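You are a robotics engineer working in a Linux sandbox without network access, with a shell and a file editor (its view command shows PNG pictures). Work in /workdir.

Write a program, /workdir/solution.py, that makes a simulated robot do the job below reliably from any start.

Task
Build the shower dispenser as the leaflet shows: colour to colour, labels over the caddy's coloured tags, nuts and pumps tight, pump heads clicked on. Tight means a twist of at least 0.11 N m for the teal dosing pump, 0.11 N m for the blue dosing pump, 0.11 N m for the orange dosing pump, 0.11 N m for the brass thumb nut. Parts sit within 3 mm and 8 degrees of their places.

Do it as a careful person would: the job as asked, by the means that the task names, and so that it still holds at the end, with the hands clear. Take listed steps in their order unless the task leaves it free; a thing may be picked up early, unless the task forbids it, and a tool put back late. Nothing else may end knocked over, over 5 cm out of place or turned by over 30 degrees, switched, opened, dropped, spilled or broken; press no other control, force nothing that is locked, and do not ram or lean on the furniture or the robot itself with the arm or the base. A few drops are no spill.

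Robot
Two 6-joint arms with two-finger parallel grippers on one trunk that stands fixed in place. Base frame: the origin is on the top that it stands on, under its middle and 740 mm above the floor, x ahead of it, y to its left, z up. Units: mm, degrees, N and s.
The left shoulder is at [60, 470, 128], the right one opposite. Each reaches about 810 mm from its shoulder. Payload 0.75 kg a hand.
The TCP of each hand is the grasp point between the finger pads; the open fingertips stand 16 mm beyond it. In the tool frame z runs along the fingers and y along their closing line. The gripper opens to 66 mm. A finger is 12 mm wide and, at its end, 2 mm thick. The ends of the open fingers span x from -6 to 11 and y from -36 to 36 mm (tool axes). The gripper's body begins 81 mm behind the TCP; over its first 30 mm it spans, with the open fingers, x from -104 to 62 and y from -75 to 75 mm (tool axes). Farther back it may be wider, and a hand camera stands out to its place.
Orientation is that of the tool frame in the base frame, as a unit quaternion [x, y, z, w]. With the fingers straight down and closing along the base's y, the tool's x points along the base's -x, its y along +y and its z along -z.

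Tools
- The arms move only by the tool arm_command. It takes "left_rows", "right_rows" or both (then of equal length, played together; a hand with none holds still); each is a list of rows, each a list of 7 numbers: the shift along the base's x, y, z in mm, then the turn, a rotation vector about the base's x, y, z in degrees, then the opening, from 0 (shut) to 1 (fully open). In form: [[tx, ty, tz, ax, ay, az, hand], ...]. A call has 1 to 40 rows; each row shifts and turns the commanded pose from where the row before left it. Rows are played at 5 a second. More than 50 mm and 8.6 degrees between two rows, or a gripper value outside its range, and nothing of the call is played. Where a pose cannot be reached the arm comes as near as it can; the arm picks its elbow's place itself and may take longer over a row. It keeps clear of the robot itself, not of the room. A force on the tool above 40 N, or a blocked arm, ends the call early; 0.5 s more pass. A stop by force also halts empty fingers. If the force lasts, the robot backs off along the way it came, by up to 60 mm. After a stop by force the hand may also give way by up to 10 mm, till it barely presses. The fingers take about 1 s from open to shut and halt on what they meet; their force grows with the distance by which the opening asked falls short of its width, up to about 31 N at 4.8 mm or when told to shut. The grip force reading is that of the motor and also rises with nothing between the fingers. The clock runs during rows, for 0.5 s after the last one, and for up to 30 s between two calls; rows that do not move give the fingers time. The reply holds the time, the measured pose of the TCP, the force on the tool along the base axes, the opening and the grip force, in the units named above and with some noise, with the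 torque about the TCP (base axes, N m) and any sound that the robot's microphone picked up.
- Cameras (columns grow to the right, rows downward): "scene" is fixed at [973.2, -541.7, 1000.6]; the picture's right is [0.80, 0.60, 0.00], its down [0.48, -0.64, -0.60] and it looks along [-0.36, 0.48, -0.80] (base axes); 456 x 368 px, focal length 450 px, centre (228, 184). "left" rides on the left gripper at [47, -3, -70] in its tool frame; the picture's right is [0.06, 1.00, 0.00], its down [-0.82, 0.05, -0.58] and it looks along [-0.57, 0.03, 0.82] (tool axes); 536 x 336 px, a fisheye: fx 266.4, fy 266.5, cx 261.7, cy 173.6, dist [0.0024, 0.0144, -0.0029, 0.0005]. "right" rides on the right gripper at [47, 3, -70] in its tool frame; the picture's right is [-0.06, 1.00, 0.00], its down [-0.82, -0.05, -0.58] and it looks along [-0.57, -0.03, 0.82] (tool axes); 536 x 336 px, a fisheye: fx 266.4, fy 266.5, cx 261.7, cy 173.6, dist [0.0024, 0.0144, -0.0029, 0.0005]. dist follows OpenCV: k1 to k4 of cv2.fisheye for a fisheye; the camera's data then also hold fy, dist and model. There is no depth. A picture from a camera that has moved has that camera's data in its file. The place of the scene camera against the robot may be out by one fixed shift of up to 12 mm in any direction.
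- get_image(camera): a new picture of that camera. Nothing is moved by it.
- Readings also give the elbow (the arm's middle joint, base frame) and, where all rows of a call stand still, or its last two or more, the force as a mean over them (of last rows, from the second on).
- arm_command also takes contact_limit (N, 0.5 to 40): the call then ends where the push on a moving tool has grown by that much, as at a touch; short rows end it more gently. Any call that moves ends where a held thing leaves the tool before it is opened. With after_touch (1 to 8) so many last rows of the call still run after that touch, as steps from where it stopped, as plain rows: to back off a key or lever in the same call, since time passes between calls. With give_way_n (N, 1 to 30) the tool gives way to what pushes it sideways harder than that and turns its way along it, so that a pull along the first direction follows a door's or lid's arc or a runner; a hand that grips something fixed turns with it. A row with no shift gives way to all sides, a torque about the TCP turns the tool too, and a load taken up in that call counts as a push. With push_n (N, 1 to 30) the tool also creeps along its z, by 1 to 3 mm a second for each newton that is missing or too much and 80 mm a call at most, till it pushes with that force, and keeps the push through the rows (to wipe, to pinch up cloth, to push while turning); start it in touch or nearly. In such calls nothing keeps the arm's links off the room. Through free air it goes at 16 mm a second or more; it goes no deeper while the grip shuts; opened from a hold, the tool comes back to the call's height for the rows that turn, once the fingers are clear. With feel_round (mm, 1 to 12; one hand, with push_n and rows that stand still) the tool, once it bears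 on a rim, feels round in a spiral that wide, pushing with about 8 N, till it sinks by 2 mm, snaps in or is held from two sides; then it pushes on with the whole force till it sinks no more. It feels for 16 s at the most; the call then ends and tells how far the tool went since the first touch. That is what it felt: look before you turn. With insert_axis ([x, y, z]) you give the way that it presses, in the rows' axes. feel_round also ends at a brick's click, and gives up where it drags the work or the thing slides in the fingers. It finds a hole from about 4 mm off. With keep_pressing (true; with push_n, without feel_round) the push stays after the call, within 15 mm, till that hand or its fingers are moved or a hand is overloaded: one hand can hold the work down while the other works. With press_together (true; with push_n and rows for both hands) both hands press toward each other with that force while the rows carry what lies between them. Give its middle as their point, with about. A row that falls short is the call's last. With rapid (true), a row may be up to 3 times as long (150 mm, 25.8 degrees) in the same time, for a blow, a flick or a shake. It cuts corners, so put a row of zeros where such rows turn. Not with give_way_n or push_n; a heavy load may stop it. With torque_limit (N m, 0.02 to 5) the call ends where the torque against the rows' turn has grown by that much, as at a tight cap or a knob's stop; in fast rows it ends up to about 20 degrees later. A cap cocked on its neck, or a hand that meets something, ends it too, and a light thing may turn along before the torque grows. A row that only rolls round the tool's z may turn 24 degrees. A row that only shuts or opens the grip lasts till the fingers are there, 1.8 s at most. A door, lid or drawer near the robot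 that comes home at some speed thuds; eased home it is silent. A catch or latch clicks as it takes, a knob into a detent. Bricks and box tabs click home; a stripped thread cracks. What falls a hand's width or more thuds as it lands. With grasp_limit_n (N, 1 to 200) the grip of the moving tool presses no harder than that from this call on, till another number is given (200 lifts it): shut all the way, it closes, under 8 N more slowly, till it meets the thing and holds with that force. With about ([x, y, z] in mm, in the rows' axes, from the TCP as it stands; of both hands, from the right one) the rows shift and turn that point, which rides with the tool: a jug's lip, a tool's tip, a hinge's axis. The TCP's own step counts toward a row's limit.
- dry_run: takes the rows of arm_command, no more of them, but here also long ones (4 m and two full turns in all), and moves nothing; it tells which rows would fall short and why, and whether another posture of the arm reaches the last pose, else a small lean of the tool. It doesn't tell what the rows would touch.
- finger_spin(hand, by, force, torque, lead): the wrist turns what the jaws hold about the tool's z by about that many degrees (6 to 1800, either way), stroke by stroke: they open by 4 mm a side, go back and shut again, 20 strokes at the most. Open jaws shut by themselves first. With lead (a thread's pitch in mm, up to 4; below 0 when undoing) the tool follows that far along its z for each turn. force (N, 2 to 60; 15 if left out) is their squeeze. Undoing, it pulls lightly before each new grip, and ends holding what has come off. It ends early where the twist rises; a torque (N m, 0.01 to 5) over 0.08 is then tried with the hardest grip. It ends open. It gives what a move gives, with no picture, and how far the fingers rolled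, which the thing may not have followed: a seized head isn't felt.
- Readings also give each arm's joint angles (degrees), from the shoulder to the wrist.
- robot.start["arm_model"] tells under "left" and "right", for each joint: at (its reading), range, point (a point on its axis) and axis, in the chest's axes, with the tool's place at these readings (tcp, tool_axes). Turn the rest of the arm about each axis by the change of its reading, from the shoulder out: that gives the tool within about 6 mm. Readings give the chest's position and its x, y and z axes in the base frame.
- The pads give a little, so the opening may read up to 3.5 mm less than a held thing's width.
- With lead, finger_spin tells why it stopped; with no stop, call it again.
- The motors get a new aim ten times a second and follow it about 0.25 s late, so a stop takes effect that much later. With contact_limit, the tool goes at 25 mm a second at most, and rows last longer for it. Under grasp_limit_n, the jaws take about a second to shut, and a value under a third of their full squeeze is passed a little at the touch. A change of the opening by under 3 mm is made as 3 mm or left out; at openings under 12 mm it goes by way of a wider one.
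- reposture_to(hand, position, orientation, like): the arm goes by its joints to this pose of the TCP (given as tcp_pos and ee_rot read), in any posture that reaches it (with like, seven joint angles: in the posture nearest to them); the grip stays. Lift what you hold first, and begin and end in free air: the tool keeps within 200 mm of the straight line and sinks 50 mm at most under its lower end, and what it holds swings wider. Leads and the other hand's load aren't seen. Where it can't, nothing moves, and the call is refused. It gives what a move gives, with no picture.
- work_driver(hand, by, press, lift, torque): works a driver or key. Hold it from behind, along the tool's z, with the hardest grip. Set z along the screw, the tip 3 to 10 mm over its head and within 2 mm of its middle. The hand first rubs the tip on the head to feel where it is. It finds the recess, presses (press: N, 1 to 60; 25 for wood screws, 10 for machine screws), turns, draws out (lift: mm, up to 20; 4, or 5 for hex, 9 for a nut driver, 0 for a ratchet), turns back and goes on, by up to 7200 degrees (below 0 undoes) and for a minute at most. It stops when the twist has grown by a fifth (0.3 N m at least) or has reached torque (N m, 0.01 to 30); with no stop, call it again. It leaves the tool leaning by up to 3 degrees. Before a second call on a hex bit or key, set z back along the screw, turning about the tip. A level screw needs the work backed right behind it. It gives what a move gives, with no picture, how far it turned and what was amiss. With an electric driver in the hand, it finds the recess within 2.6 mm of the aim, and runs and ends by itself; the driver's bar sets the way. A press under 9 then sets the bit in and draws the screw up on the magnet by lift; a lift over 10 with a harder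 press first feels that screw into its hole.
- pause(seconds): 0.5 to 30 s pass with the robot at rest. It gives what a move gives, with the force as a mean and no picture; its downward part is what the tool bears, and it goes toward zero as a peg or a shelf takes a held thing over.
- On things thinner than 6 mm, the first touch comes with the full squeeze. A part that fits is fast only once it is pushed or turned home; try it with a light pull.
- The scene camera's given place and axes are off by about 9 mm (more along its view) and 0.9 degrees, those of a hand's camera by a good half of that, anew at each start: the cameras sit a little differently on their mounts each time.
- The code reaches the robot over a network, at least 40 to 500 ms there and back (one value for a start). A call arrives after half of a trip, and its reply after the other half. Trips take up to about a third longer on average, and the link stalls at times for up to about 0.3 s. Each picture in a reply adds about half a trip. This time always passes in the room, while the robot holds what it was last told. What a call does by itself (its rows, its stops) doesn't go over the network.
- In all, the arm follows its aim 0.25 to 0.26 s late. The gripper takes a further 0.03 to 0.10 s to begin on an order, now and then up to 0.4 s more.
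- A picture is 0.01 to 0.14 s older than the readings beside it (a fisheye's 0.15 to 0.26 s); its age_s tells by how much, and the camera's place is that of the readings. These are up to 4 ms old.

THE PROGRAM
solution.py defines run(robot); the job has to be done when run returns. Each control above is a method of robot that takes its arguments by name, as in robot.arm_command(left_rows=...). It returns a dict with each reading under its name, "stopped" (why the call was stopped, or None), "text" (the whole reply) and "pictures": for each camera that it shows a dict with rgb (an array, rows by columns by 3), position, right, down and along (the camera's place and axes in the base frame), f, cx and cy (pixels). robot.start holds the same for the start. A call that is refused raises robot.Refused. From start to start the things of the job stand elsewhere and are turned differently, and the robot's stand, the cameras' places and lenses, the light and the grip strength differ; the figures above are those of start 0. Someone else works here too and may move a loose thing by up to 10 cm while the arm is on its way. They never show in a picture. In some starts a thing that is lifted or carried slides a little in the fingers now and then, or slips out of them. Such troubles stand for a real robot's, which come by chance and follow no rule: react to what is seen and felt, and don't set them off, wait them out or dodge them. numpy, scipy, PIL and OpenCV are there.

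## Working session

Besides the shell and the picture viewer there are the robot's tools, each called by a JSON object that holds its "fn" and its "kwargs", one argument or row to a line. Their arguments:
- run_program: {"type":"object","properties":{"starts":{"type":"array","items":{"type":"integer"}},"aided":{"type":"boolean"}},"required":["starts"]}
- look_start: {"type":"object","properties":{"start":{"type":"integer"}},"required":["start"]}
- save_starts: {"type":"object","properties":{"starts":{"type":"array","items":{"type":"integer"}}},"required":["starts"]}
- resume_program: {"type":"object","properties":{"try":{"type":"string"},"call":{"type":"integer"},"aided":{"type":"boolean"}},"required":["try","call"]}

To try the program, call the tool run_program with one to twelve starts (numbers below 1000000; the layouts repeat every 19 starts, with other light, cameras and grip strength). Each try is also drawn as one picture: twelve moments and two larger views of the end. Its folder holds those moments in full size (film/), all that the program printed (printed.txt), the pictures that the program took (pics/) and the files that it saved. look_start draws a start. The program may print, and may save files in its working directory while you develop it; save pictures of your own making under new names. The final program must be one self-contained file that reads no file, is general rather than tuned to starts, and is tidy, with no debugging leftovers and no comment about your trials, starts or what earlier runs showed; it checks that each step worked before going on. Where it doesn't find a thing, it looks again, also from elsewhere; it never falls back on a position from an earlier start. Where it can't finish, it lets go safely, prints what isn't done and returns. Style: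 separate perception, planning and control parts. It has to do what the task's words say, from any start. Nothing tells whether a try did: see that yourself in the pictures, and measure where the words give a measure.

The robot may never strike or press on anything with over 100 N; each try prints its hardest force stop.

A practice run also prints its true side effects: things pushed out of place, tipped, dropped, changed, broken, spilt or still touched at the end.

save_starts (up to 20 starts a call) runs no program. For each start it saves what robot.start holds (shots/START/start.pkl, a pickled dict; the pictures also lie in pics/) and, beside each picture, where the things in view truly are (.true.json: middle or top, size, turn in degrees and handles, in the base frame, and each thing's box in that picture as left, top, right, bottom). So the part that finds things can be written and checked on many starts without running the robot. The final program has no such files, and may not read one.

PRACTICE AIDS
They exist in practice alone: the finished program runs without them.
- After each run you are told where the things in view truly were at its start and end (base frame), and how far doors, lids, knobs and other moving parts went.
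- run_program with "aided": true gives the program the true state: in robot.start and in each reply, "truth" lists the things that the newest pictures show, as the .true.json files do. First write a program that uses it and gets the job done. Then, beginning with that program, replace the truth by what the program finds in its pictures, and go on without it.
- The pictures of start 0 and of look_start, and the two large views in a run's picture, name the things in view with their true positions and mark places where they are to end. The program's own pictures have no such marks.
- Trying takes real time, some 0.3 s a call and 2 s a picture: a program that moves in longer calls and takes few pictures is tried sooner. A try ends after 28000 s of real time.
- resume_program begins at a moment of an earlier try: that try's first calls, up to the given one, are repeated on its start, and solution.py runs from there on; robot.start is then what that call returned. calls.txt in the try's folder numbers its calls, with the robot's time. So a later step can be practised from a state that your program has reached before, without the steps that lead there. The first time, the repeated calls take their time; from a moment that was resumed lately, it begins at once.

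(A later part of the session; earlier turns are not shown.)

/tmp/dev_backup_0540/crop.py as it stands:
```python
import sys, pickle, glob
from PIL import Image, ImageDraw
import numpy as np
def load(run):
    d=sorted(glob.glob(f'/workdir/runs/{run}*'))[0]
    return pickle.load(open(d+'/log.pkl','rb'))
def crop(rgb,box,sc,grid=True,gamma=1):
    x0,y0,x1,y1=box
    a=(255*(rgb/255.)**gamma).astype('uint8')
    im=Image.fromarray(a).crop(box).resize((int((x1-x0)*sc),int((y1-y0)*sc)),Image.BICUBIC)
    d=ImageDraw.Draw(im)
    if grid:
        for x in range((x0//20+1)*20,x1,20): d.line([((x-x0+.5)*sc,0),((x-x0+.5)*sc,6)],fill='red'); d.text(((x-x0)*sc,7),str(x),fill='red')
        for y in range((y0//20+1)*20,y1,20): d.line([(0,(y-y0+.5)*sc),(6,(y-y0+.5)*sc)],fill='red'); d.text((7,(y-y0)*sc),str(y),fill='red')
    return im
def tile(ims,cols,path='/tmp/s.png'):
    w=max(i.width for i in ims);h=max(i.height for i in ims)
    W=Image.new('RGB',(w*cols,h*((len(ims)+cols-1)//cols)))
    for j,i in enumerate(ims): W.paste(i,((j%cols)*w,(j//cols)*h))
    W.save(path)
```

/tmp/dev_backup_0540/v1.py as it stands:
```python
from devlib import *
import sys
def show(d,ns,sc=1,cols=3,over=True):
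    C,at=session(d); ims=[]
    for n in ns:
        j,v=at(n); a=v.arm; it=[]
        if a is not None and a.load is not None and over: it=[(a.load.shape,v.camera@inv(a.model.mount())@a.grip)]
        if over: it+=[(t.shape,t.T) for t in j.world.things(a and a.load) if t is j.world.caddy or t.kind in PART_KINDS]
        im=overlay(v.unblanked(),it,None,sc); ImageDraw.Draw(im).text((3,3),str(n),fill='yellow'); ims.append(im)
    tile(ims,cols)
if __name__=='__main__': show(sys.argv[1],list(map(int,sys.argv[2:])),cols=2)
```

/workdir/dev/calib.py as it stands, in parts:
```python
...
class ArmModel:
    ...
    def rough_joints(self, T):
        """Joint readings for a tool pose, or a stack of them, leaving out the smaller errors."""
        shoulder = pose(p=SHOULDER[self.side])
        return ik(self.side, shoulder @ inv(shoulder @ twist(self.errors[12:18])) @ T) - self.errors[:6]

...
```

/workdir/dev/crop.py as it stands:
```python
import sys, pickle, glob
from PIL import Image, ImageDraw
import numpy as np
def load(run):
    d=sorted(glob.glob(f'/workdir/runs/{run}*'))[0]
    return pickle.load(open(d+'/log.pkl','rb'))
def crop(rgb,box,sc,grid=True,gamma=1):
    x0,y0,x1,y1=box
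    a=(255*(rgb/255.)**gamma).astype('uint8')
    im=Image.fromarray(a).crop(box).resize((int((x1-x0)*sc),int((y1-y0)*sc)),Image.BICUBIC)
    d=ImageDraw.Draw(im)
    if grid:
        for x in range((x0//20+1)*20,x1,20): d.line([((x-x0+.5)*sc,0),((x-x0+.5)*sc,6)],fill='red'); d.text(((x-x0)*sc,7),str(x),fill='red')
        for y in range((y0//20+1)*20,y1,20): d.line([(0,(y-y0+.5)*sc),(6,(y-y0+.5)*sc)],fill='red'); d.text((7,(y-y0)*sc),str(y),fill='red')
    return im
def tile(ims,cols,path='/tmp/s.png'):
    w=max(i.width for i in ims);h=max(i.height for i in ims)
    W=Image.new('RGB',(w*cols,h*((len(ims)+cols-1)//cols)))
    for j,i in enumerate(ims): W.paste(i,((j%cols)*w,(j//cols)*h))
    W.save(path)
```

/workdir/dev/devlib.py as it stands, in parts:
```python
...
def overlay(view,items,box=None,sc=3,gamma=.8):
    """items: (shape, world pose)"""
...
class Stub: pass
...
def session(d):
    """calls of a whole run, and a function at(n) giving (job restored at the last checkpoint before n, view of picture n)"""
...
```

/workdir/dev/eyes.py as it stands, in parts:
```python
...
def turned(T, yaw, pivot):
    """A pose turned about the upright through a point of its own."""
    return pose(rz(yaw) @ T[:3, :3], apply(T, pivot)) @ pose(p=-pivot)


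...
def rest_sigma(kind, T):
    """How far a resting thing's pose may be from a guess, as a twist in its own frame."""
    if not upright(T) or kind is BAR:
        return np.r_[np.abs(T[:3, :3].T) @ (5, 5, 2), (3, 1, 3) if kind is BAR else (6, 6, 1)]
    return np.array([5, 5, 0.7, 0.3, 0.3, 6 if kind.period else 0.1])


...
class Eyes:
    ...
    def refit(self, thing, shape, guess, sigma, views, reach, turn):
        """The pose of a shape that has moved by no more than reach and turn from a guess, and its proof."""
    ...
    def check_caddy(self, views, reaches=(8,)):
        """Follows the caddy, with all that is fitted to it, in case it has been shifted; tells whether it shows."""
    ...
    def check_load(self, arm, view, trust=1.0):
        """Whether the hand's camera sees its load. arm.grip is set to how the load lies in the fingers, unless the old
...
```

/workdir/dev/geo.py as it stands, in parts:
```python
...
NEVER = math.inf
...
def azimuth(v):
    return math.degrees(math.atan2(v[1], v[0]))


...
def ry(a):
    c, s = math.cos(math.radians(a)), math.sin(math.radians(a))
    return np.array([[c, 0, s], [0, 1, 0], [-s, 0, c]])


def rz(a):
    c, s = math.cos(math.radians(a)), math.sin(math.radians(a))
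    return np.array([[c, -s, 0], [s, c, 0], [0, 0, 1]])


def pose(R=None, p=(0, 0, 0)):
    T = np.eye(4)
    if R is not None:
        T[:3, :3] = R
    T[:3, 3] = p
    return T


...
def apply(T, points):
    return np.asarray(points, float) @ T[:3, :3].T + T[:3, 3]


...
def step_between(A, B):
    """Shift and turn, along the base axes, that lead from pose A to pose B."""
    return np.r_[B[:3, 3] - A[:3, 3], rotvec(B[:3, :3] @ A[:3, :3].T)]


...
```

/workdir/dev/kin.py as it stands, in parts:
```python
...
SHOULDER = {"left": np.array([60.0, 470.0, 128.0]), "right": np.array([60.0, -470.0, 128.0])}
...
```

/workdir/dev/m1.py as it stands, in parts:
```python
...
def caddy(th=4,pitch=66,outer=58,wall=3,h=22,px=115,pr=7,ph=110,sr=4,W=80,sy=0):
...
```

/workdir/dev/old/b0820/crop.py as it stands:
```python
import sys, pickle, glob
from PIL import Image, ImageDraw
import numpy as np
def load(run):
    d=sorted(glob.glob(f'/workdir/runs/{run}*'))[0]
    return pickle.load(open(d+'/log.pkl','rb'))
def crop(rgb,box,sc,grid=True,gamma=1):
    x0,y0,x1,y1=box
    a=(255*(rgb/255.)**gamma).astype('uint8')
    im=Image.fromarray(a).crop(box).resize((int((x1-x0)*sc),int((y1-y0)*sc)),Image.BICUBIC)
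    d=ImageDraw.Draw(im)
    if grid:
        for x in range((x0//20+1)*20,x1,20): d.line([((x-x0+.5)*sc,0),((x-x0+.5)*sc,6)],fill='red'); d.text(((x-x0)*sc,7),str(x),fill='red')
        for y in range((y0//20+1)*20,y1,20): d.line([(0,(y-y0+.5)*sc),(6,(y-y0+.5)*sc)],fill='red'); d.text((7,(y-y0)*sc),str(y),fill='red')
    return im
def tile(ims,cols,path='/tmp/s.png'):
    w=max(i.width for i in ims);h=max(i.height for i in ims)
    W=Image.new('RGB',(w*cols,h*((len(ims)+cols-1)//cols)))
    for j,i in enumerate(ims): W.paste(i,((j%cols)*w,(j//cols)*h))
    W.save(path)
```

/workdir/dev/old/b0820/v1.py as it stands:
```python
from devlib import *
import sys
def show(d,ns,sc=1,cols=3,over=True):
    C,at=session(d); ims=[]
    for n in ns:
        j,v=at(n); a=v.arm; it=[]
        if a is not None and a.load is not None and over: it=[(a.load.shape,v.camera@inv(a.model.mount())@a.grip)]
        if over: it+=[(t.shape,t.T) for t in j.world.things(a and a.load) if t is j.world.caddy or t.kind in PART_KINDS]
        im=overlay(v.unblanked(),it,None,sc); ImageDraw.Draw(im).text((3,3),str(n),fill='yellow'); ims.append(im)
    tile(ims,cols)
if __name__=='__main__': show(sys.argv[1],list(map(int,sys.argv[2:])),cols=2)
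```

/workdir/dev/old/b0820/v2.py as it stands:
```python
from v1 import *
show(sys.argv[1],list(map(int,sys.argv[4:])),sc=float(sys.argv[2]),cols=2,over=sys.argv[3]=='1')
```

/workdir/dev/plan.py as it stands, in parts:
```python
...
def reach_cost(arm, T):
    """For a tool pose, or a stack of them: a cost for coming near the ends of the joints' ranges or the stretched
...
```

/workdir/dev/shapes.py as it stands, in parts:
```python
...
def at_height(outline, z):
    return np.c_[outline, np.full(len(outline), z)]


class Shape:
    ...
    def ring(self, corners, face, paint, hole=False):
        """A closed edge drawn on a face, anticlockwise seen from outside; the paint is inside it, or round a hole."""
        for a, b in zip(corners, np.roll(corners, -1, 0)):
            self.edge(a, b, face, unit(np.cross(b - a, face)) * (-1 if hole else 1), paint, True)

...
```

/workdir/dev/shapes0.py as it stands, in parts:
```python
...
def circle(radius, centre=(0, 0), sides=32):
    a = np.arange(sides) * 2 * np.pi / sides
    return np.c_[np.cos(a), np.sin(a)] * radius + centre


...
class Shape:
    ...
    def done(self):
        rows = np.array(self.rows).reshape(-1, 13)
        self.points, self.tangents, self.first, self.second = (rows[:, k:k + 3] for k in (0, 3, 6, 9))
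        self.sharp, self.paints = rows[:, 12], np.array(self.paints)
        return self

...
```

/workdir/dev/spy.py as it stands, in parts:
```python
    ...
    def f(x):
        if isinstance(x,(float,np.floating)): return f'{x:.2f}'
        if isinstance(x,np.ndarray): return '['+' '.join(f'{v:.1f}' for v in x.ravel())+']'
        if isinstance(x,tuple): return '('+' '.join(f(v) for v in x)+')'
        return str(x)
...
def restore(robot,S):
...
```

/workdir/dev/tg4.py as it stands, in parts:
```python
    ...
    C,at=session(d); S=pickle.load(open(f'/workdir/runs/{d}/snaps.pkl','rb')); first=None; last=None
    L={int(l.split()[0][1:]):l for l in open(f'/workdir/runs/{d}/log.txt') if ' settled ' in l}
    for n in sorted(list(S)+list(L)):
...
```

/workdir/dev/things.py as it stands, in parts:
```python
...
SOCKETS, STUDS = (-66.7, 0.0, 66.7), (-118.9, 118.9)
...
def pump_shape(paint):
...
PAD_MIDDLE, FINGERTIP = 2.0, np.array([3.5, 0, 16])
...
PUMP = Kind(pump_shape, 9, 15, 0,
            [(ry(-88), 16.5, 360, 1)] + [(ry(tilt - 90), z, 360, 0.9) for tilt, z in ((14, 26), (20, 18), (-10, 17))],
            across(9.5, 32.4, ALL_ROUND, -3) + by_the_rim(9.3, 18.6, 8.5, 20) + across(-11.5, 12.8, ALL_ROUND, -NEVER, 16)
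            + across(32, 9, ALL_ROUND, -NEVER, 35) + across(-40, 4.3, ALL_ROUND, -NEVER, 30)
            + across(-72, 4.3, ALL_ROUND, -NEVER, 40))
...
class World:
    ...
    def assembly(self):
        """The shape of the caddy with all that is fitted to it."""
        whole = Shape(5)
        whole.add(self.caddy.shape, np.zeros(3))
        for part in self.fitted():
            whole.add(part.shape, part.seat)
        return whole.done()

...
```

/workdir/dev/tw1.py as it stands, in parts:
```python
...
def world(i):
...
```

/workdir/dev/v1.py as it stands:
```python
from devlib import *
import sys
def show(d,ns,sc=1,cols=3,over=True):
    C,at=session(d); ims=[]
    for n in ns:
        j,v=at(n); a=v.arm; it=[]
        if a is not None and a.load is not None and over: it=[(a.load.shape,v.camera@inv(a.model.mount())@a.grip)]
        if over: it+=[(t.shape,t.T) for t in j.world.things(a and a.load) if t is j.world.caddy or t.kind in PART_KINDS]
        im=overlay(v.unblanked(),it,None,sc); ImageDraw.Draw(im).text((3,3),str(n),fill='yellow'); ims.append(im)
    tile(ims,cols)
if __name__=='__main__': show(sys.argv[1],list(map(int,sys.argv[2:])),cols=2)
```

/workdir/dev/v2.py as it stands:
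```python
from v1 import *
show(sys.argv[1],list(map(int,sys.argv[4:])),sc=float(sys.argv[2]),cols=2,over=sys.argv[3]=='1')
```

```bash
cd /workdir/dev; awk '/plan teal pump head/{f=1} f{print}' ../runs/027_start0/log.txt | grep -vE "seen|arrived|lookout|end " | cut -c1-200; for r in 40 24; do echo; awk '/plan teal pump head/{f=1} f{print}' ../runs/029_start$r/log.txt | head -14| cut -c1-220; done; grep -h pushed ../runs/029_*/log.txt | cut -c1-200
```

```text
#655 plan teal pump head 39 inf 9.15 None (left 23 [500.0 180.0])
#662 gripped [0.4 -0.4 -2.2 -0.5 0.6 0.4] 21.80 23
#664 load True [0.4 -0.3 -2.6 0.1 -0.1 0.7] (0.72 0.64) 21.80
#667 set down [-0.7 -3.1 0.5 0.1 0.1 -0.2]
#671 lies [-0.8 -3.9 -0.4 -0.1 0.2 -0.1] 0.59
#671 plan teal pump head 63 4.64 inf (left 23 [-0.1 -0.3 -0.9]) None
#676 gripped [0.3 0.3 1.9 -0.0 0.1 -0.2] 21.80 23
#678 plan teal pump head 1 0.00 inf (left 23.30 [-0.1 -0.3 -0.9]) None
#688 settled 2 [0.6 -0.2 1.8 -0.9 -0.6 0.0] || true [-66.4  -0.4 162. ] yaw 0 tilt 1 caddy [332.0, 40.0] 86.0
#698 pushed 27.00 [2.0 -6.9 24.6] heard: snap [-4.8 2.3 -24.4 2.8 1.9 0.2]
#699 snap? heard: snap [0.0 0.0 0.0] || true [-65.6   1.7 148. ] yaw -14 tilt 5 caddy [332.0, 40.0] 86.0
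#704 inspect teal pump head 1 True [-66.6 1.2 150.3] -14.67 0.46 || true [-68.5   0.5 148. ] yaw -14 tilt 5 caddy [332.0, 40.0] 86.0
#704 CHECKPOINT teal pump head t 1417.80 cpu 102
#704 plan blue pump head 11 5.14 inf (left 23 [0.2 -0.3 -0.9]) None
#711 gripped [-0.2 0.5 -0.6 -0.2 -0.0 0.1] 21.80 23
#713 plan blue pump head 1 0.15 inf (left 23.30 [0.2 -0.3 -0.9]) None
#722 settled 2 [-0.1 0.2 0.8 0.1 -0.3 0.1] || true [  0.8  -0.7 161. ] yaw 1 tilt 0 caddy [332.0, 40.0] 86.0
#730 pushed 21.00 [3.1 -4.2 23.8] heard: snap [-0.8 -0.5 -8.3 0.3 0.9 0.1]
#731 snap? heard: snap [0.0 0.0 0.0] || true [  0.7   0.3 147. ] yaw 0 tilt 0 caddy [332.0, 40.0] 86.0
#736 inspect blue pump head 1 True [-0.0 1.3 150.1] 0.22 0.52 || true [  0.7   0.3 147. ] yaw 1 tilt 0 caddy [332.0, 40.0] 86.0
#736 CHECKPOINT blue pump head t 1472.40 cpu 103
#736 plan orange pump head 52 1.97 inf (left 23 [0.0 0.0 -1.0]) None
#741 gripped [-0.9 1.4 -2.0 -0.2 0.2 0.2] 21.40 23
#743 plan orange pump head 1 0.00 inf (left 22.90 [-0.0 -0.0 -1.0]) None
#745 load True [1.0 0.1 -2.6 0.1 0.5 3.6] (0.59 0.55) 21.10
#756 settled 5 [-1.2 0.1 -2.5 0.4 0.7 -0.2] || true [ 65.9  -0.1 158. ] yaw 0 tilt 1 caddy [332.0, 40.0] 86.0
#761 pushed 12.00 [0.6 -0.2 18.3] heard: snap [-0.0 -0.0 -6.3 0.5 0.3 0.0]
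#762 snap? heard: snap [0.0 0.0 0.0] || true [ 65.9  -0.1 147. ] yaw 0 tilt 1 caddy [332.0, 40.0] 86.0
#767 inspect orange pump head 1 True [66.4 -0.2 147.4] 0.46 0.41 || true [ 65.9  -0.1 147. ] yaw 0 tilt 1 caddy [332.0, 40.0] 86.0
#767 CHECKPOINT orange pump head t 1527.00 cpu 105
#767 DONE

#662 plan teal pump head 46 35.95 10.20 (left 43.20 [-0.5 0.0 -0.9]) (left 23 [500.0 135.0])
#664 seen teal pump head left True [-0.1 0.2 -0.2 0.1 0.0 0.4] 0.67
#666 arrived [0.3 1.4 -0.1 0.1 -0.2 0.1]
#668 gripped [0.1 0.5 -1.8 -0.0 0.0 0.2] 21.80 23
#673 set down [0.1 -0.1 -0.2 -0.0 0.0 -0.2]
#676 lies [0.2 0.1 0.3 -0.0 -0.1 -0.3] 0.56
#676 plan teal pump head 52 6.20 inf (left 23 [-0.2 -0.3 -0.9]) None
#678 seen teal pump head left True [0.1 -0.4 -0.4 -0.0 0.0 -0.6] 0.57
#680 arrived [0.3 -0.2 -0.2 -0.1 -0.0 -0.2]
#681 gripped [-1.5 -0.3 -2.0 0.1 0.4 -0.5] 21.80 23
#683 plan teal pump head 1 0.31 inf (left 23.30 [-0.2 -0.3 -0.9]) None
#685 load True [-0.7 0.1 0.6 -1.0 0.1 -3.0] (0.67 0.59) 21.60
#687 lookout [10.0 17.3 0.0] True [-0.4 0.6 0.1 -0.1 -0.0 -0.3] 0.41
#692 settled 2 [0.4 0.0 0.5 -0.1 -0.5 -0.1] || true [-65.4  -0.3 161. ] yaw 2 tilt 1 caddy [362.0, 32.0] 86.0

#592 plan teal pump head 42 36.33 12.53 (left 43.20 [-0.3 0.0 -0.9]) (left 23 [500.0 135.0])
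#594 seen teal pump head left True [0.1 -0.5 -0.3 0.0 0.0 0.4] 0.67
#596 arrived [0.1 -0.2 -0.5 0.2 0.5 0.0]
#597 gripped [-0.1 0.1 -1.4 0.2 0.5 0.1] 21.90 23
#599 load True [0.3 -0.1 -2.1 0.2 0.3 -0.1] (0.62 0.58) 21.90
#602 set down [0.7 -0.3 0.8 0.1 -0.2 -0.4]
#606 lies [-0.3 -0.6 -0.6 -0.1 -0.0 0.1] 0.53
#606 plan teal pump head 55 6.70 inf (left 23 [-0.2 -0.3 -0.9]) None
#608 seen teal pump head left True [0.1 0.1 0.1 -0.0 -0.1 -0.6] 0.45
#610 arrived [-0.1 0.0 -0.3 -0.0 0.2 0.2]
#611 gripped [0.0 -0.5 -0.3 -0.2 0.1 0.1] 21.90 23
#613 plan teal pump head 1 0.45 inf (left 23.40 [-0.2 -0.3 -0.9]) None
#617 lookout [-17.3 -10.0 0.0] True [0.7 0.7 0.5 0.0 0.1 -0.3] 0.44
#624 settled 2 [-0.4 0.0 -2.5 -0.1 -0.3 0.2] || true [-65.6   1.9 158. ] yaw 0 tilt 0 caddy [357.0, 30.0] 87.0
#898 pushed 12.00 [2.2 -2.4 17.2] heard: snap [-0.9 1.8 -8.0 0.9 0.3 -0.2]
#925 pushed 12.00 [3.0 -5.1 18.9] heard: snap [-1.2 1.9 -8.4 1.0 0.4 -0.3]
#953 pushed 15.00 [0.7 0.0 21.4] heard: snap [0.7 1.3 -8.6 0.8 0.5 -0.0]
#633 pushed 24.00 [1.0 -2.2 21.0]  [-8.2 4.7 -22.7 3.0 2.7 0.0]
#621 pushed 15.00 [2.9 -1.8 20.9] heard: snap [-0.8 2.2 -8.3 1.0 0.5 -0.3]
#646 pushed 12.00 [1.5 -2.3 16.1] heard: snap [0.4 2.1 -8.4 0.9 0.6 -0.1]
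#674 pushed 12.00 [0.8 -0.3 19.9] heard: snap [-0.6 0.6 -8.1 0.9 0.7 -0.1]
#728 pushed 15.00 [1.1 -2.2 15.3] heard: snap [-1.0 1.6 -7.3 0.9 0.2 -0.4]
#773 pushed 21.00 [3.1 -4.6 21.0] heard: snap [-0.6 -0.0 -9.1 0.6 0.6 0.2]
#800 pushed 18.00 [2.3 -2.9 19.3] heard: snap [-0.6 0.5 -8.4 0.5 0.2 -0.0]
#701 pushed 24.00 [1.5 -3.1 20.3]  [-5.2 6.1 -18.0 2.8 1.7 0.4]
```

```bash
cd /workdir/dev; grep -l " press " ../runs/*/log.txt; for r in 025_start2; do awk '/plan teal pump head/{f=1} f{print}' ../runs/$r/log.txt | grep -vE "seen|arrived|lookout|end " | cut -c1-200; done; ./lg 029_start40 692 740 200; ./lg 029_start24 624 660 200
```

```text
../runs/025_start1/log.txt
../runs/025_start2/log.txt
#678 plan teal pump head 27 inf 20.46 None [500.0 0.0]
#683 gripped [0.6 -0.7 0.7 -0.2 -0.1 0.1] 21.80 23
#688 set down [1.2 -0.7 -0.4 -0.2 -0.1 0.3]
#691 lies [0.7 -1.0 -0.5 -0.2 0.0 0.1] 0.66
#691 plan teal pump head 21 5.95 inf (23 [-0.1 -0.3 -0.9]) None
#701 gripped [-0.2 0.4 2.6 0.0 -0.3 0.0] 21.80 23
#703 load True [0.5 -0.3 3.0 -0.7 -0.6 0.0] (4.50 0.59 0.74) 21.80
#703 plan teal pump head 1 0.00 inf (23.30 [-0.1 -0.3 -0.9]) None
#710 settled 0 [-0.0 0.6 1.2 0.3 -0.2 0.1] || true [-65.3   1.6 162. ] yaw 0 tilt 0 caddy [353.0, -32.0] 92.0
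#716 inspect teal pump head 1 True [-66.4 -0.4 152.3] -0.40 0.60 || true [-65.4   0.6 153. ] yaw 0 tilt 1 caddy [353.0, -32.0] 92.0
#720 press right 0 5.50
#727 pushed 18.00 [2.2 4.5 22.9] heard: snap [0.2 -0.6 -6.5 -0.6 0.5 -0.1]
#732 inspect teal pump head 1 True [-67.1 0.6 148.1] 0.23 0.41 || true [-66.4   0.6 147. ] yaw 0 tilt 0 caddy [353.0, -32.0] 92.0
#732 CHECKPOINT teal pump head t 1495.20 cpu 88
#732 plan blue pump head 26 inf 10.40 None [500.0 495.0]
#738 gripped [-0.1 0.0 -0.6 0.1 0.1 -0.4] 21.80 23
#743 set down [0.0 -1.5 0.0 0.1 0.1 -0.4]
#746 lies [-0.2 -1.9 -0.6 -0.2 0.1 0.8] 0.59
#746 plan blue pump head 73 5.40 inf (23 [-0.2 -0.3 -0.9]) None
#751 gripped [-0.8 -0.9 -1.6 0.0 0.1 -0.3] 21.80 23
#753 plan blue pump head 1 1.81 inf (23.30 [-0.2 -0.3 -0.9]) None
#761 settled 0 [-0.1 -0.2 -1.6 -0.2 -0.0 -0.3] || true [ -0.3   0.3 160. ] yaw -1 tilt 2 caddy [353.0, -32.0] 92.0
#767 inspect blue pump head 1 True [1.9 1.5 154.9] -4.43 0.53 || true [  0.7   0.3 154. ] yaw -1 tilt 2 caddy [353.0, -32.0] 92.0
#773 press right 0 5.10
#778 pushed 12.00 [-1.4 -2.2 12.6] heard: snap [-0.5 -1.0 -6.4 -0.8 0.5 -0.1]
#783 inspect blue pump head 1 True [-0.4 1.0 148.7] 0.15 0.42 || true [ -0.3   0.3 147. ] yaw -1 tilt 0 caddy [353.0, -32.0] 92.0
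#783 CHECKPOINT blue pump head t 1589.80 cpu 91
#783 plan orange pump head 7 inf 9.52 None [500.0 495.0]
#793 gripped [-0.9 1.3 -2.5 0.7 0.1 -0.1] 21.80 23
#798 set down [-0.2 -0.6 -1.9 0.3 -0.0 0.2]
#801 lies [-0.5 -0.8 -0.8 -0.1 0.1 -0.1] 0.62
#801 plan orange pump head 58 3.29 inf (23 [-0.0 -0.2 -1.0]) None
#808 gripped [-0.9 0.5 -1.9 0.6 0.3 -0.1] 21.40 23
#810 plan orange pump head 1 0.00 inf (22.90 [0.0 -0.2 -1.0]) None
#821 settled 3 [0.4 -0.3 -1.3 -0.2 0.2 -0.2] || true [ 65.6  -1.  161. ] yaw 0 tilt 1 caddy [353.0, -32.0] 92.0
#826 inspect orange pump head 1 True [67.9 -1.7 155.7] -3.06 0.41 || true [ 65.6  -1.  155. ] yaw -1 tilt 2 caddy [353.0, -32.0] 92.0
#834 press left 0 6.80
#841 pushed 18.00 [4.7 -7.9 18.8] heard: snap [-0.0 0.6 -8.0 0.5 0.2 0.1]
#846 inspect orange pump head 1 True [67.2 0.7 147.4] -0.23 0.47 || true [ 66.7  -0.  147. ] yaw -1 tilt 1 caddy [353.0, -32.0] 92.0
#846 CHECKPOINT orange pump head t 1695.60 cpu 94
#846 DONE
#692 settled 2 [0.4 0.0 0.5 -0.1 -0.5 -0.1] || true [-65.4  -0.3 161. ] yaw 2 tilt 1 caddy [362.0, 32.0] 86.0
#701 pushed 24.00 [1.5 -3.1 20.3]  [-5.2 6.1 -18.0 2.8 1.7 0.4]
#702 SLID (0.16 0.08 0.55)
#702 load True [10.9 -3.7 -0.2 1.7 -33.2 3.0] (0.16 0.08 0.55) 20.20
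#703 snap? [-12.1 7.1 -18.2 -18.5 -24.6 -3.8] [10.9 -3.7 -0.2] || true [-61.6   2.  151. ] yaw 10 tilt 9 caddy [362.0, 32.0] 86.0
#706 load True [-0.5 -1.8 -3.4 1.2 0.8 -9.6] (0.47 0.33 0.31) 20.20
#706 SETBACK the caddy does not show past the hand
#709 SETBACK the left arm was stopped (stopped in row 6 (left hand): the force on the tool passed its limit at 40 N (the readings are from after the stop); the commanded pose is now the measured one)
#709 plan teal pump head 1 inf inf None None
#709 SETBACK there is no place to set the teal pump head down
#718 plan teal pump head 1 inf inf None None
#718 SETBACK there is no place to set the teal pump head down
#727 plan teal pump head 1 inf inf None None
#727 SETBACK there is no place to set the teal pump head down
#736 plan teal pump head 1 inf inf None None
#736 SETBACK there is no place to set the teal pump head down
#624 settled 2 [-0.4 0.0 -2.5 -0.1 -0.3 0.2] || true [-65.6   1.9 158. ] yaw 0 tilt 0 caddy [357.0, 30.0] 87.0
#633 pushed 24.00 [1.0 -2.2 21.0]  [-8.2 4.7 -22.7 3.0 2.7 0.0]
#634 SLID (0.18 0.08 0.41)
#634 load True [-10.5 -0.4 -18.3 0.7 -27.2 -0.6] (0.18 0.08 0.41) 18.00
#635 snap? [-2.1 1.0 0.5 -12.8 -20.2 0.9] [-10.5 -0.4 -18.3] || true [-62.8   5.  155. ] yaw -1 tilt 24 caddy [357.0, 30.0] 87.0
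#638 load True [-0.3 0.1 -0.1 0.5 -2.6 -1.5] (0.41 0.33 0.52) 17.80
#640 lookout [-30.0 52.0 0.0] True [-1.6 -0.5 -0.2 0.0 0.0 -0.4] 0.35
#640 SETBACK the left arm cannot reach along that line
#650 plan teal pump head 1 inf inf None None
#650 SETBACK there is no place to set the teal pump head down
#659 plan teal pump head 1 inf inf None None
#659 SETBACK there is no place to set the teal pump head down
```

```bash
cd /workdir/dev; for r in 025_start1; do awk '/plan teal pump head/{f=1} f{print}' ../runs/$r/log.txt | grep -E "settled|inspect|press|pushed|SETB" | cut -c1-200; done; grep -h -E "head.*true|press|pushed" ../runs/02[0-4]*/log.txt | cut -c1-170 | tail -40
```

```text
#1000 settled 2 [0.1 -0.1 -1.9 -0.1 0.3 0.1] || true [-66.2  -0.2 161. ] yaw 0 tilt 3 caddy [320.0, -11.0] 81.0
#1006 inspect teal pump head 1 True [-64.2 3.1 158.5] -5.19 0.42 || true [-66.   -1.2 154. ] yaw 0 tilt 3 caddy [320.0, -11.0] 81.0
#1009 inspect teal pump head 2 True [-67.7 -0.3 153.4] 1.38 0.37 || true [-66.   -1.2 154. ] yaw 0 tilt 3 caddy [320.0, -11.0] 81.0
#1014 press right 0 7.00
#1021 pushed 18.00 [2.3 3.7 20.8] heard: snap [-0.9 0.3 -7.9 -0.6 0.3 -0.1]
#1026 inspect teal pump head 1 True [-67.3 0.4 147.9] 1.22 0.40 || true [-66.2  -0.2 147. ] yaw 0 tilt 0 caddy [320.0, -11.0] 81.0
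#1045 settled 3 [0.5 0.1 1.8 -0.1 -0.2 0.1] || true [ -0.3  -0.9 165. ] yaw 0 tilt 5 caddy [320.0, -11.0] 81.0
#1051 inspect blue pump head 1 False [0.0 0.0 153.0] -0.00 0.08 || true [ -0.6  -5.  138. ] yaw 0 tilt 78 caddy [320.0, -11.0] 81.0
#1054 inspect blue pump head 2 False [0.0 0.0 153.0] -0.00 0.00 || true [ -0.6  -5.  138. ] yaw 0 tilt 78 caddy [320.0, -11.0] 81.0
#1058 inspect blue pump head 3 False [0.0 0.0 153.0] 0.00 0.00 || true [ -0.6  -5.  138. ] yaw 0 tilt 78 caddy [320.0, -11.0] 81.0
#1058 SETBACK the blue pump head is not on the caddy
#1093 SETBACK the blue pump head cannot be found
#1131 settled 8 [-0.6 0.9 1.9 -0.2 0.3 -0.1] || true [ 66.3   0.6 163. ] yaw 1 tilt 0 caddy [320.0, -11.0] 81.0
#1137 inspect orange pump head 1 False [66.7 0.0 153.0] -0.00 0.17 || true [ 65.4   0.4 155. ] yaw 1 tilt 2 caddy [320.0, -11.0] 81.0
#1140 inspect orange pump head 2 True [63.8 2.1 152.6] -0.43 0.41 || true [ 65.4   0.4 155. ] yaw 1 tilt 2 caddy [320.0, -11.0] 81.0
#1143 press left 0 5.50
#1150 pushed 18.00 [0.1 1.2 18.4] heard: snap [-0.6 0.4 -7.7 0.5 0.5 0.0]
#1155 inspect orange pump head 1 True [67.2 0.5 147.2] 0.67 0.36 || true [ 66.3   0.6 147. ] yaw 1 tilt 0 caddy [320.0, -11.0] 81.0
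#1181 SETBACK the blue pump head cannot be found
#1215 SETBACK the blue pump head cannot be found
#1249 SETBACK the blue pump head cannot be found
#1283 SETBACK the blue pump head cannot be foundgrep: ../runs/02[0-4]*/log.txt: No such file or directory
```

```bash
cd /workdir/dev; cat > th1.py <<'E'
from devlib import *
import spy
for r in (23,24,27,35,37,40):
    d=f'029_start{r}'; ck=max(int(f.split('_')[-1][:-4]) for f in glob.glob(f'/workdir/runs/{d}/ck_*'))
    rb=Stub(); j=spy.restore(rb,pickle.load(open(f'/workdir/runs/{d}/ck_{ck}.pkl','rb'))); C=j.world.caddy.T; out=[]
    for x in SOCKETS:
        T=C@pose(p=(x,0,153))
        def stance(arm, lean, up):
            top = apply(T, (18 + up) * Z)
            return pose(rz(azimuth(top - SHOULDER[arm.side])) @ ry(180 - lean), top) @ pose(p=-FINGERTIP)
        c,arm,lean=min(((12*lean+reach_cost(arm,stance(arm,lean,6)),arm,lean) for arm in j.arms for lean in (0,1,2,3,4,6,9,13)),key=lambda o:o[0])
        out.append((arm.side[0],lean,round(float(c)),arm.model.rough_joints(stance(arm,lean,6)).round().astype(int).tolist()))
    print(r,C[:2,3].round(),round(azimuth(C[:,0])),out)
E
python th1.py; cat kin.py | head -40
```

```text
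23 [325.  45.] 87 [('r', 0, 1, [60, 37, 40, 0, 100, 0]), ('l', 0, 0, [57, 32, 49, 2, 98, -1]), ('l', 0, 0, [52, 19, 70, 2, 90, -1])]
24 [359.  33.] 87 [('r', 0, 8, [57, 42, 33, -3, 107, 1]), ('l', 0, 9, [57, 43, 30, -1, 106, 1]), ('l', 0, 0, [52, 25, 60, -1, 93, 1])]
27 [340.  50.] 89 [('r', 0, 11, [60, 45, 27, -2, 106, -3]), ('l', 0, 0, [56, 34, 47, 0, 99, -6]), ('l', 0, 0, [52, 20, 69, 0, 90, -6])]
35 [355.  33.] 88 [('r', 0, 5, [57, 40, 35, -1, 106, -1]), ('l', 0, 10, [57, 43, 31, -2, 109, 1]), ('l', 0, 0, [52, 25, 61, -2, 97, 1])]
37 [336.  37.] 89 [('r', 0, 2, [59, 38, 40, -3, 103, 1]), ('l', 0, 0, [56, 36, 43, 2, 104, 0]), ('l', 0, 0, [52, 21, 67, 2, 94, 0])]
40 [356.  31.] 86 [('r', 0, 3, [55, 39, 37, 3, 102, 2]), ('l', 0, 7, [56, 42, 31, 1, 104, -3]), ('l', 0, 0, [51, 26, 60, 1, 91, -3])]
from geo import *
# ======================================================================================
# Kinematics
# ======================================================================================

SIDES = ("left", "right")
SIGN = {"left": -1.0, "right": 1.0}
SHOULDER = {"left": np.array([60.0, 470.0, 128.0]), "right": np.array([60.0, -470.0, 128.0])}
UPPER_ARM = np.array([59.5, 0.0, 300.0])
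FOREARM, HAND = 300.0, 199.8
JOINT_LOW = np.array([-150.0, -90.0, 17.0, -125.0, -100.0, -173.0])
JOINT_HIGH = np.array([150.0, 69.0, 168.0, 125.0, 122.0, 173.0])
FULL_OPENING = 66.0


def chain(side, q):
    """Tool pose, joint axes and a point on each axis, for six joint angles."""
    s, shoulder = SIGN[side], SHOULDER[side]
    turret = rz(s * q[0])
    elbow = shoulder + turret @ ry(q[1]) @ UPPER_ARM
    forearm = turret @ ry(q[1] + q[2])
    wrist = elbow + FOREARM * forearm[:, 2]
    fork = forearm @ rz(s * q[3])
    R = fork @ ry(q[4]) @ rz(s * q[5])
    axes = np.array([s * Z, turret[:, 1], turret[:, 1], s * forearm[:, 2], fork[:, 1], s * R[:, 2]])
    return pose(R, wrist + HAND * R[:, 2]), axes, np.array([shoulder, shoulder, elbow, wrist, wrist, wrist])


def fk(side, q):
    return chain(side, q)[0]


def jacobian(side, q, point=(0, 0, 0)):
    """Shift of a point on the tool (mm) and turn of the tool (degrees) for each degree of each joint."""
    T, axes, points = chain(side, q)
    return np.vstack([np.radians(np.cross(axes, apply(T, point) - points)).T, axes.T])


def weight_torques(side, q):
    """Torque (N m) that the arm's own weight puts on each joint."""
```

```bash
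cd /workdir/dev; cat > tb6.py <<'E'
from devlib import *
ims=[]
for d,n in (('029_start37',182),('029_start37',207),('029_start30',213),('029_start33',261)):
    C,at=session(d); j,v=at(n); a=v.arm; j.eyes.check_load(a,v); b=j.world.caddy.T; j.eyes.check_caddy([v]); print(step_between(b,j.world.caddy.T),j.eyes.proof)
    box=(40,0,260,230) if n==207 else (280,0,500,230)
    ims.append(overlay(v,[(j.world.assembly(),j.world.caddy.T),(a.load.shape,a.load.T)],box,3.4))
tile(ims,2)
E
python tb6.py
```

```text
[-0.6 -1.5  0.1 -0.2  0.2 -0.8] 0.3164001857595623
[ 0.4  2.2 -1.3  0.4  0.2  0.4] 0.39480463690232853
[-0.2  1.  -0.6 -0.2 -0.2 -1.8] 0.3083684921411181
[ 0.6  3.4 -0.9 -0.   0.2 -1.4] 0.28962261899504027
```

View /tmp/s.png

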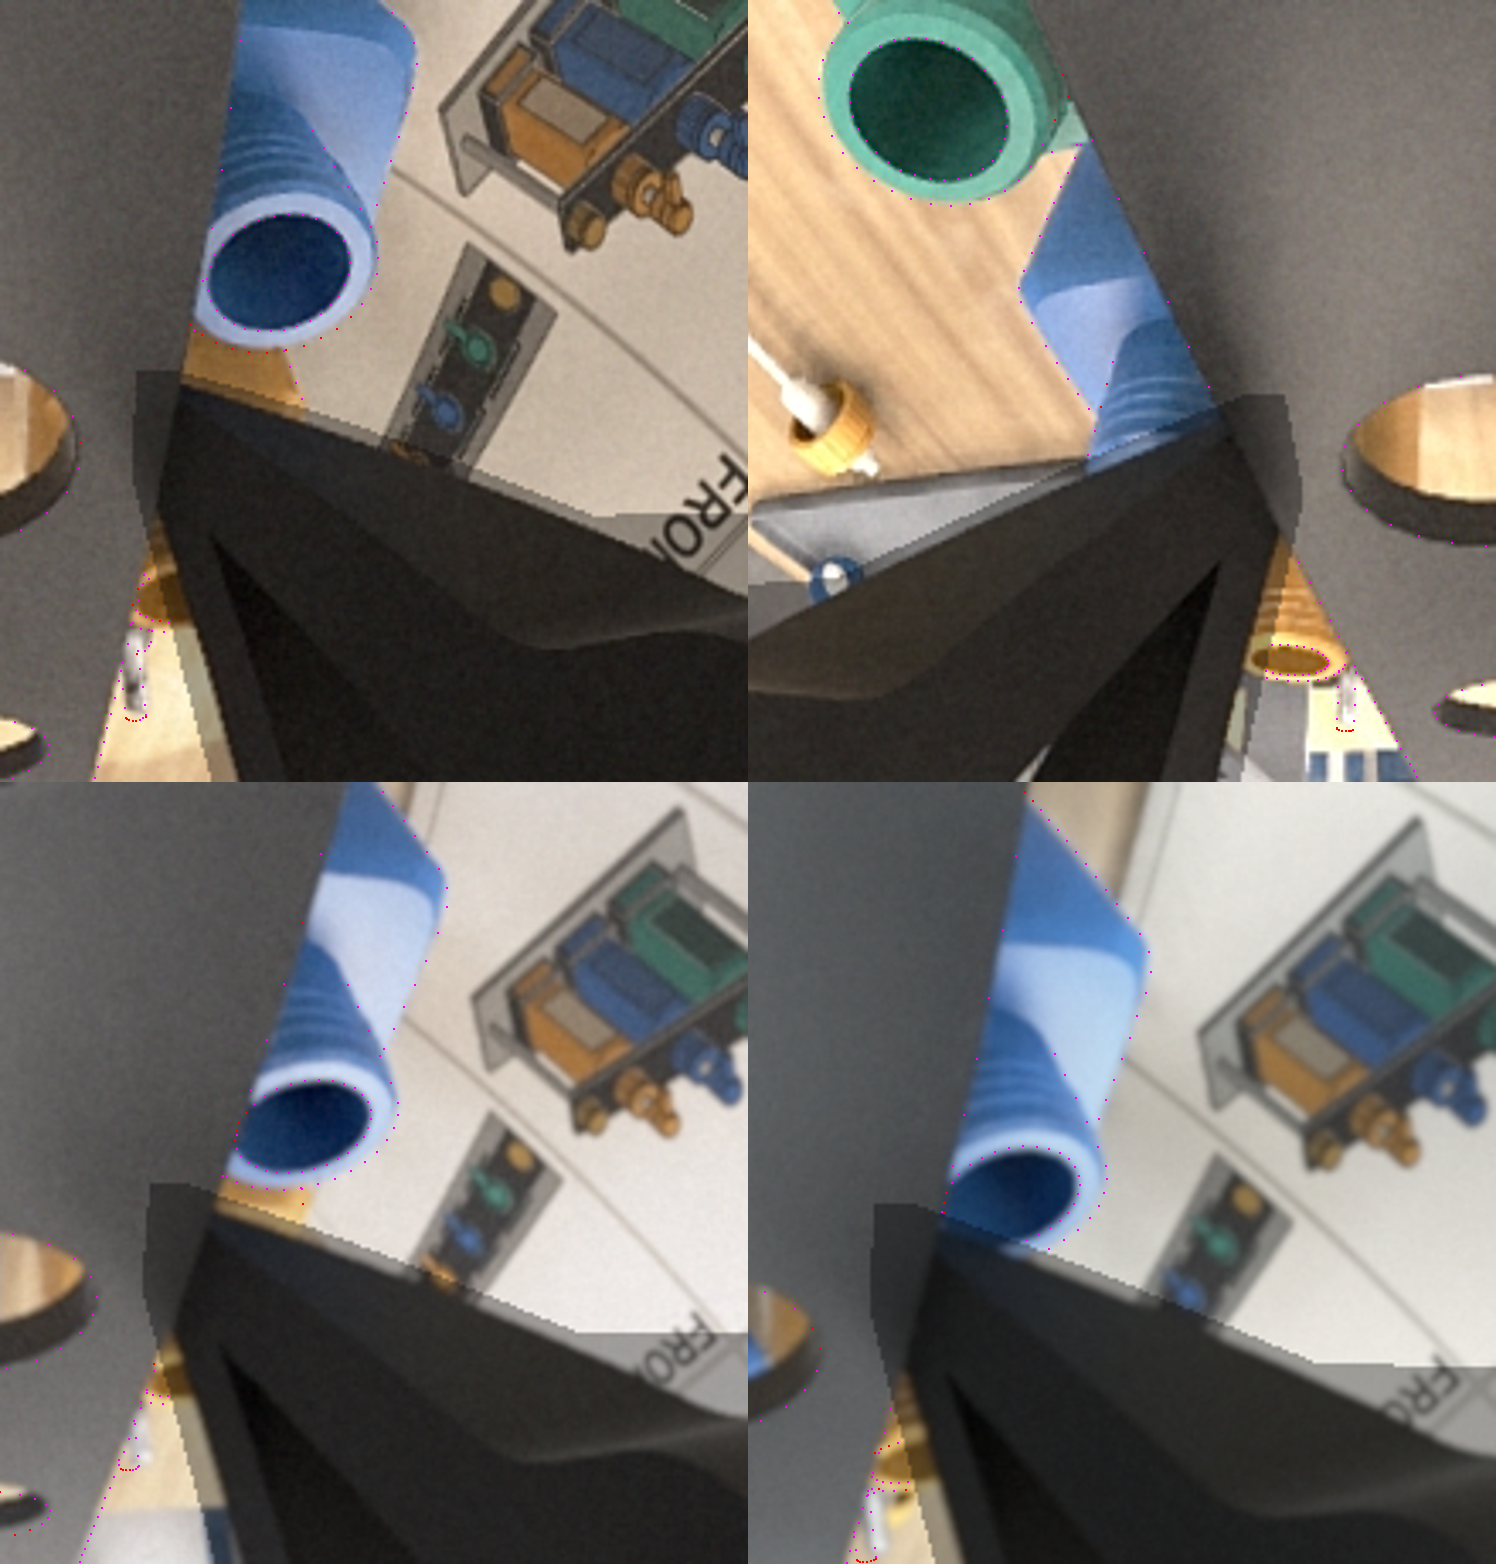

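```bash
cd /workdir/dev; cat > tf1.py <<'E'
from devlib import *
import re,things
def shape2(paint,r):
    s=pump_shape(paint); s.samples=list(s.samples); s.paints=list(s.paints); s.boxes=list(s.boxes)
    s.ring(at_height(circle(r)[::-1],0),-Z,'dark'); return s.done()
for r in (23,24,27,37,40):
    d=f'029_start{r}'; C,at=session(d)
    for l in open(f'/workdir/runs/{d}/log.txt'):
        m=re.match(r'#(\d+) seen (\w+ pump) (left|right) True',l)
        if not m: continue
        j,v=at(int(m[1])); p=[t for t in j.world.pumps if t.name==m[2]][0]; out=[]
        for sh in (p.shape,shape2(p.paint,12.8)):
            for T in (p.T,turned(p.T,180,PUMP.heart)):
                sigma=np.minimum(rest_sigma(PUMP,T),np.repeat((NEVER,6),3))
                out.append(round(float(j.eyes.refit(p,sh,T,sigma,[v],8,7)[1]),2))
        print(r,m[1],m[2],out)
E
python tf1.py
```

```text
23 429 teal pump [0.46, 0.35, 0.4, 0.35]
23 444 teal pump [0.38, 0.64, 0.38, 0.64]
23 648 orange pump [0.62, 0.29, 0.62, 0.29]
23 662 orange pump [0.59, 0.41, 0.59, 0.38]
23 740 teal pump [0.63, 0.47, 0.63, 0.45]
23 804 blue pump [0.61, 0.44, 0.61, 0.38]
24 382 teal pump [0.55, 0.0, 0.55, 0.0]
24 396 teal pump [0.57, 0.4, 0.57, 0.4]
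24 461 blue pump [0.62, 0.36, 0.64, 0.36]
24 475 blue pump [0.54, 0.27, 0.54, 0.33]
24 533 orange pump [0.55, 0.34, 0.55, 0.0]
27 400 blue pump [0.39, 0.45, 0.39, 0.38]
27 461 orange pump [0.61, 0.47, 0.61, 0.43]
27 521 teal pump [0.26, 0.0, 0.26, 0.0]
27 536 teal pump [0.51, 0.44, 0.51, 0.43]
37 48 orange pump [0.53, 0.0, 0.53, 0.0]
37 479 blue pump [0.61, 0.31, 0.61, 0.0]
37 495 blue pump [0.5, 0.4, 0.5, 0.32]
37 560 orange pump [0.61, 0.44, 0.61, 0.41]
37 622 teal pump [0.61, 0.37, 0.61, 0.0]
37 637 teal pump [0.63, 0.31, 0.63, 0.37]
40 52 blue pump [0.58, 0.0, 0.58, 0.0]
40 431 teal pump [0.5, 0.0, 0.54, 0.0]
40 446 teal pump [0.65, 0.45, 0.65, 0.37]
40 460 teal pump [0.65, 0.48, 0.65, 0.45]
40 521 blue pump [0.64, 0.4, 0.64, 0.44]
40 585 orange pump [0.67, 0.35, 0.67, 0.35]
40 599 orange pump [0.68, 0.51, 0.68, 0.48]
```

```bash
cd /workdir/dev; python v2.py 029_start27 1.2 1 400 521; ./lg 029_start27 385 410 200; ./lg 029_start27 518 545 200; ./lg 029_start33 45 75 200
```

```text
#387 inspect second nut 1 True [116.8 -0.6 115.6] 0.00 0.70 || true [118.    0.1 116. ] yaw 50 tilt 0 caddy [347.0, 45.0] 89.0
#387 CHECKPOINT second nut t 777.80 cpu 60
#387 plan teal pump 4 inf 52.36 None (left 18.60 [559.0 45.0])
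#389 seen teal pump left False [0.0 0.0 0.0 0.0 0.0 0.0] 0.24
#389 SETBACK the teal pump is not where it was
#398 relocate teal pump False 0.60 [675.3 46.0 15.8] [-0.2 -1.0 0.1] || true [684.0, 80.0, 15.0] yaw 77.0 tilt 88
#398 plan blue pump 104 19.86 inf (left 32.40 [-0.9 0.0 -0.5]) None
#400 seen blue pump left True [2.6 -2.8 0.9 -0.8 -1.8 -0.5] 0.39
#402 arrived [-0.5 0.7 0.4 0.1 -0.2 -0.2]
#403 gripped [-0.2 -0.2 0.3 0.0 -0.2 -0.5] 29.90 32.40
#405 load True [-1.1 0.1 1.7 1.3 2.2 -1.1] (0.58 0.48) 29.90
#405 plan blue pump 1 6.44 inf (left 31.40 [-0.8 0.0 -0.5]) None
#409 lookout [-17.3 -10.0 0.0] True [0.9 -0.4 -0.4 0.0 0.2 -0.1] 0.46
#519 inspect orange pump 1 True [67.0 0.5 117.7] -0.00 0.51 || true [ 66.    0.2 116.8] yaw 27 tilt 0 caddy [343.0, 51.0] 89.0
#519 CHECKPOINT orange pump t 1013.90 cpu 77
#519 plan teal pump 4 inf 56.21 None (left 18.60 [509.0 -45.0])
#521 seen teal pump left True [-2.8 1.2 0.6 0.6 -0.2 -0.4] 0.26
#523 arrived [0.5 -0.6 0.7 -0.2 -0.1 0.2]
#524 gripped [-0.0 -0.4 -0.0 -0.2 0.1 -0.1] 18.00 18.60
#526 load True [-1.3 -0.1 1.0 0.2 6.6 0.7] (0.36 0.27 0.32) 18.00
#529 set down [1.1 0.1 0.0 -0.2 0.1 -0.1]
#533 lies [1.4 -15.1 0.3 -0.4 -0.8 -4.1] 0.29
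#533 plan teal pump 90 20.71 inf (right 32.40 [-0.9 0.0 -0.5]) None
#536 seen teal pump right True [0.0 -1.3 -0.2 0.2 -1.0 6.0] 0.51
#538 arrived [0.9 -0.2 0.9 -0.0 -0.0 0.0]
#539 gripped [2.1 0.6 1.5 0.0 -0.4 0.5] 30.60 32.40
#541 plan teal pump 1 13.69 inf (right 32.10 [-0.9 0.0 -0.5]) None
#545 lookout [0.0 20.0 0.0] True [-0.3 -0.3 -1.0 -0.2 0.0 0.1] 0.58
#45 arms [7, 7]
#45 surveyed []
#45 CHECKPOINT caddy t 115.90 cpu 40
#45 CHECKPOINT teal bottle t 115.90 cpu 40
#45 CHECKPOINT blue bottle t 115.90 cpu 40
#45 CHECKPOINT orange bottle t 115.90 cpu 40
#45 caddy to [338.0 32.0] 90.00 ['teal pump', 'orange pump'] [] 0.00
#45 clear teal pump 18.55 (left 32.40 [550.0 126.0])
#48 seen teal pump left True [-1.0 -0.5 -0.6 0.1 0.2 0.1] 0.56
#50 arrived [1.2 0.0 1.8 -0.1 -0.1 0.2]
#51 gripped [2.1 -0.5 1.5 -0.4 -0.3 0.3] 30.00 32.40
#56 set down [1.1 -0.1 1.4 -0.0 -0.3 0.2]
#60 SETBACK the teal pump did not stay where it was put
#69 relocate teal pump False 0.60 [560.1 134.3 13.4] [-0.0 1.0 0.0] || true [558.0, 103.0, 15.0] yaw 180.0 tilt 88
#69 caddy to [338.0 32.0] 90.00 ['orange pump'] [] 0.00
#69 clear orange pump 21.45 (left 32.40 [300.0 351.0])
#71 seen orange pump left True [0.3 -0.1 0.6 0.9 -0.8 0.1] 0.52
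#73 arrived [-0.0 -0.5 1.0 0.1 -0.1 0.1]
#74 gripped [-0.3 -0.7 1.0 0.1 -0.1 -0.1] 30.50 32.40
```

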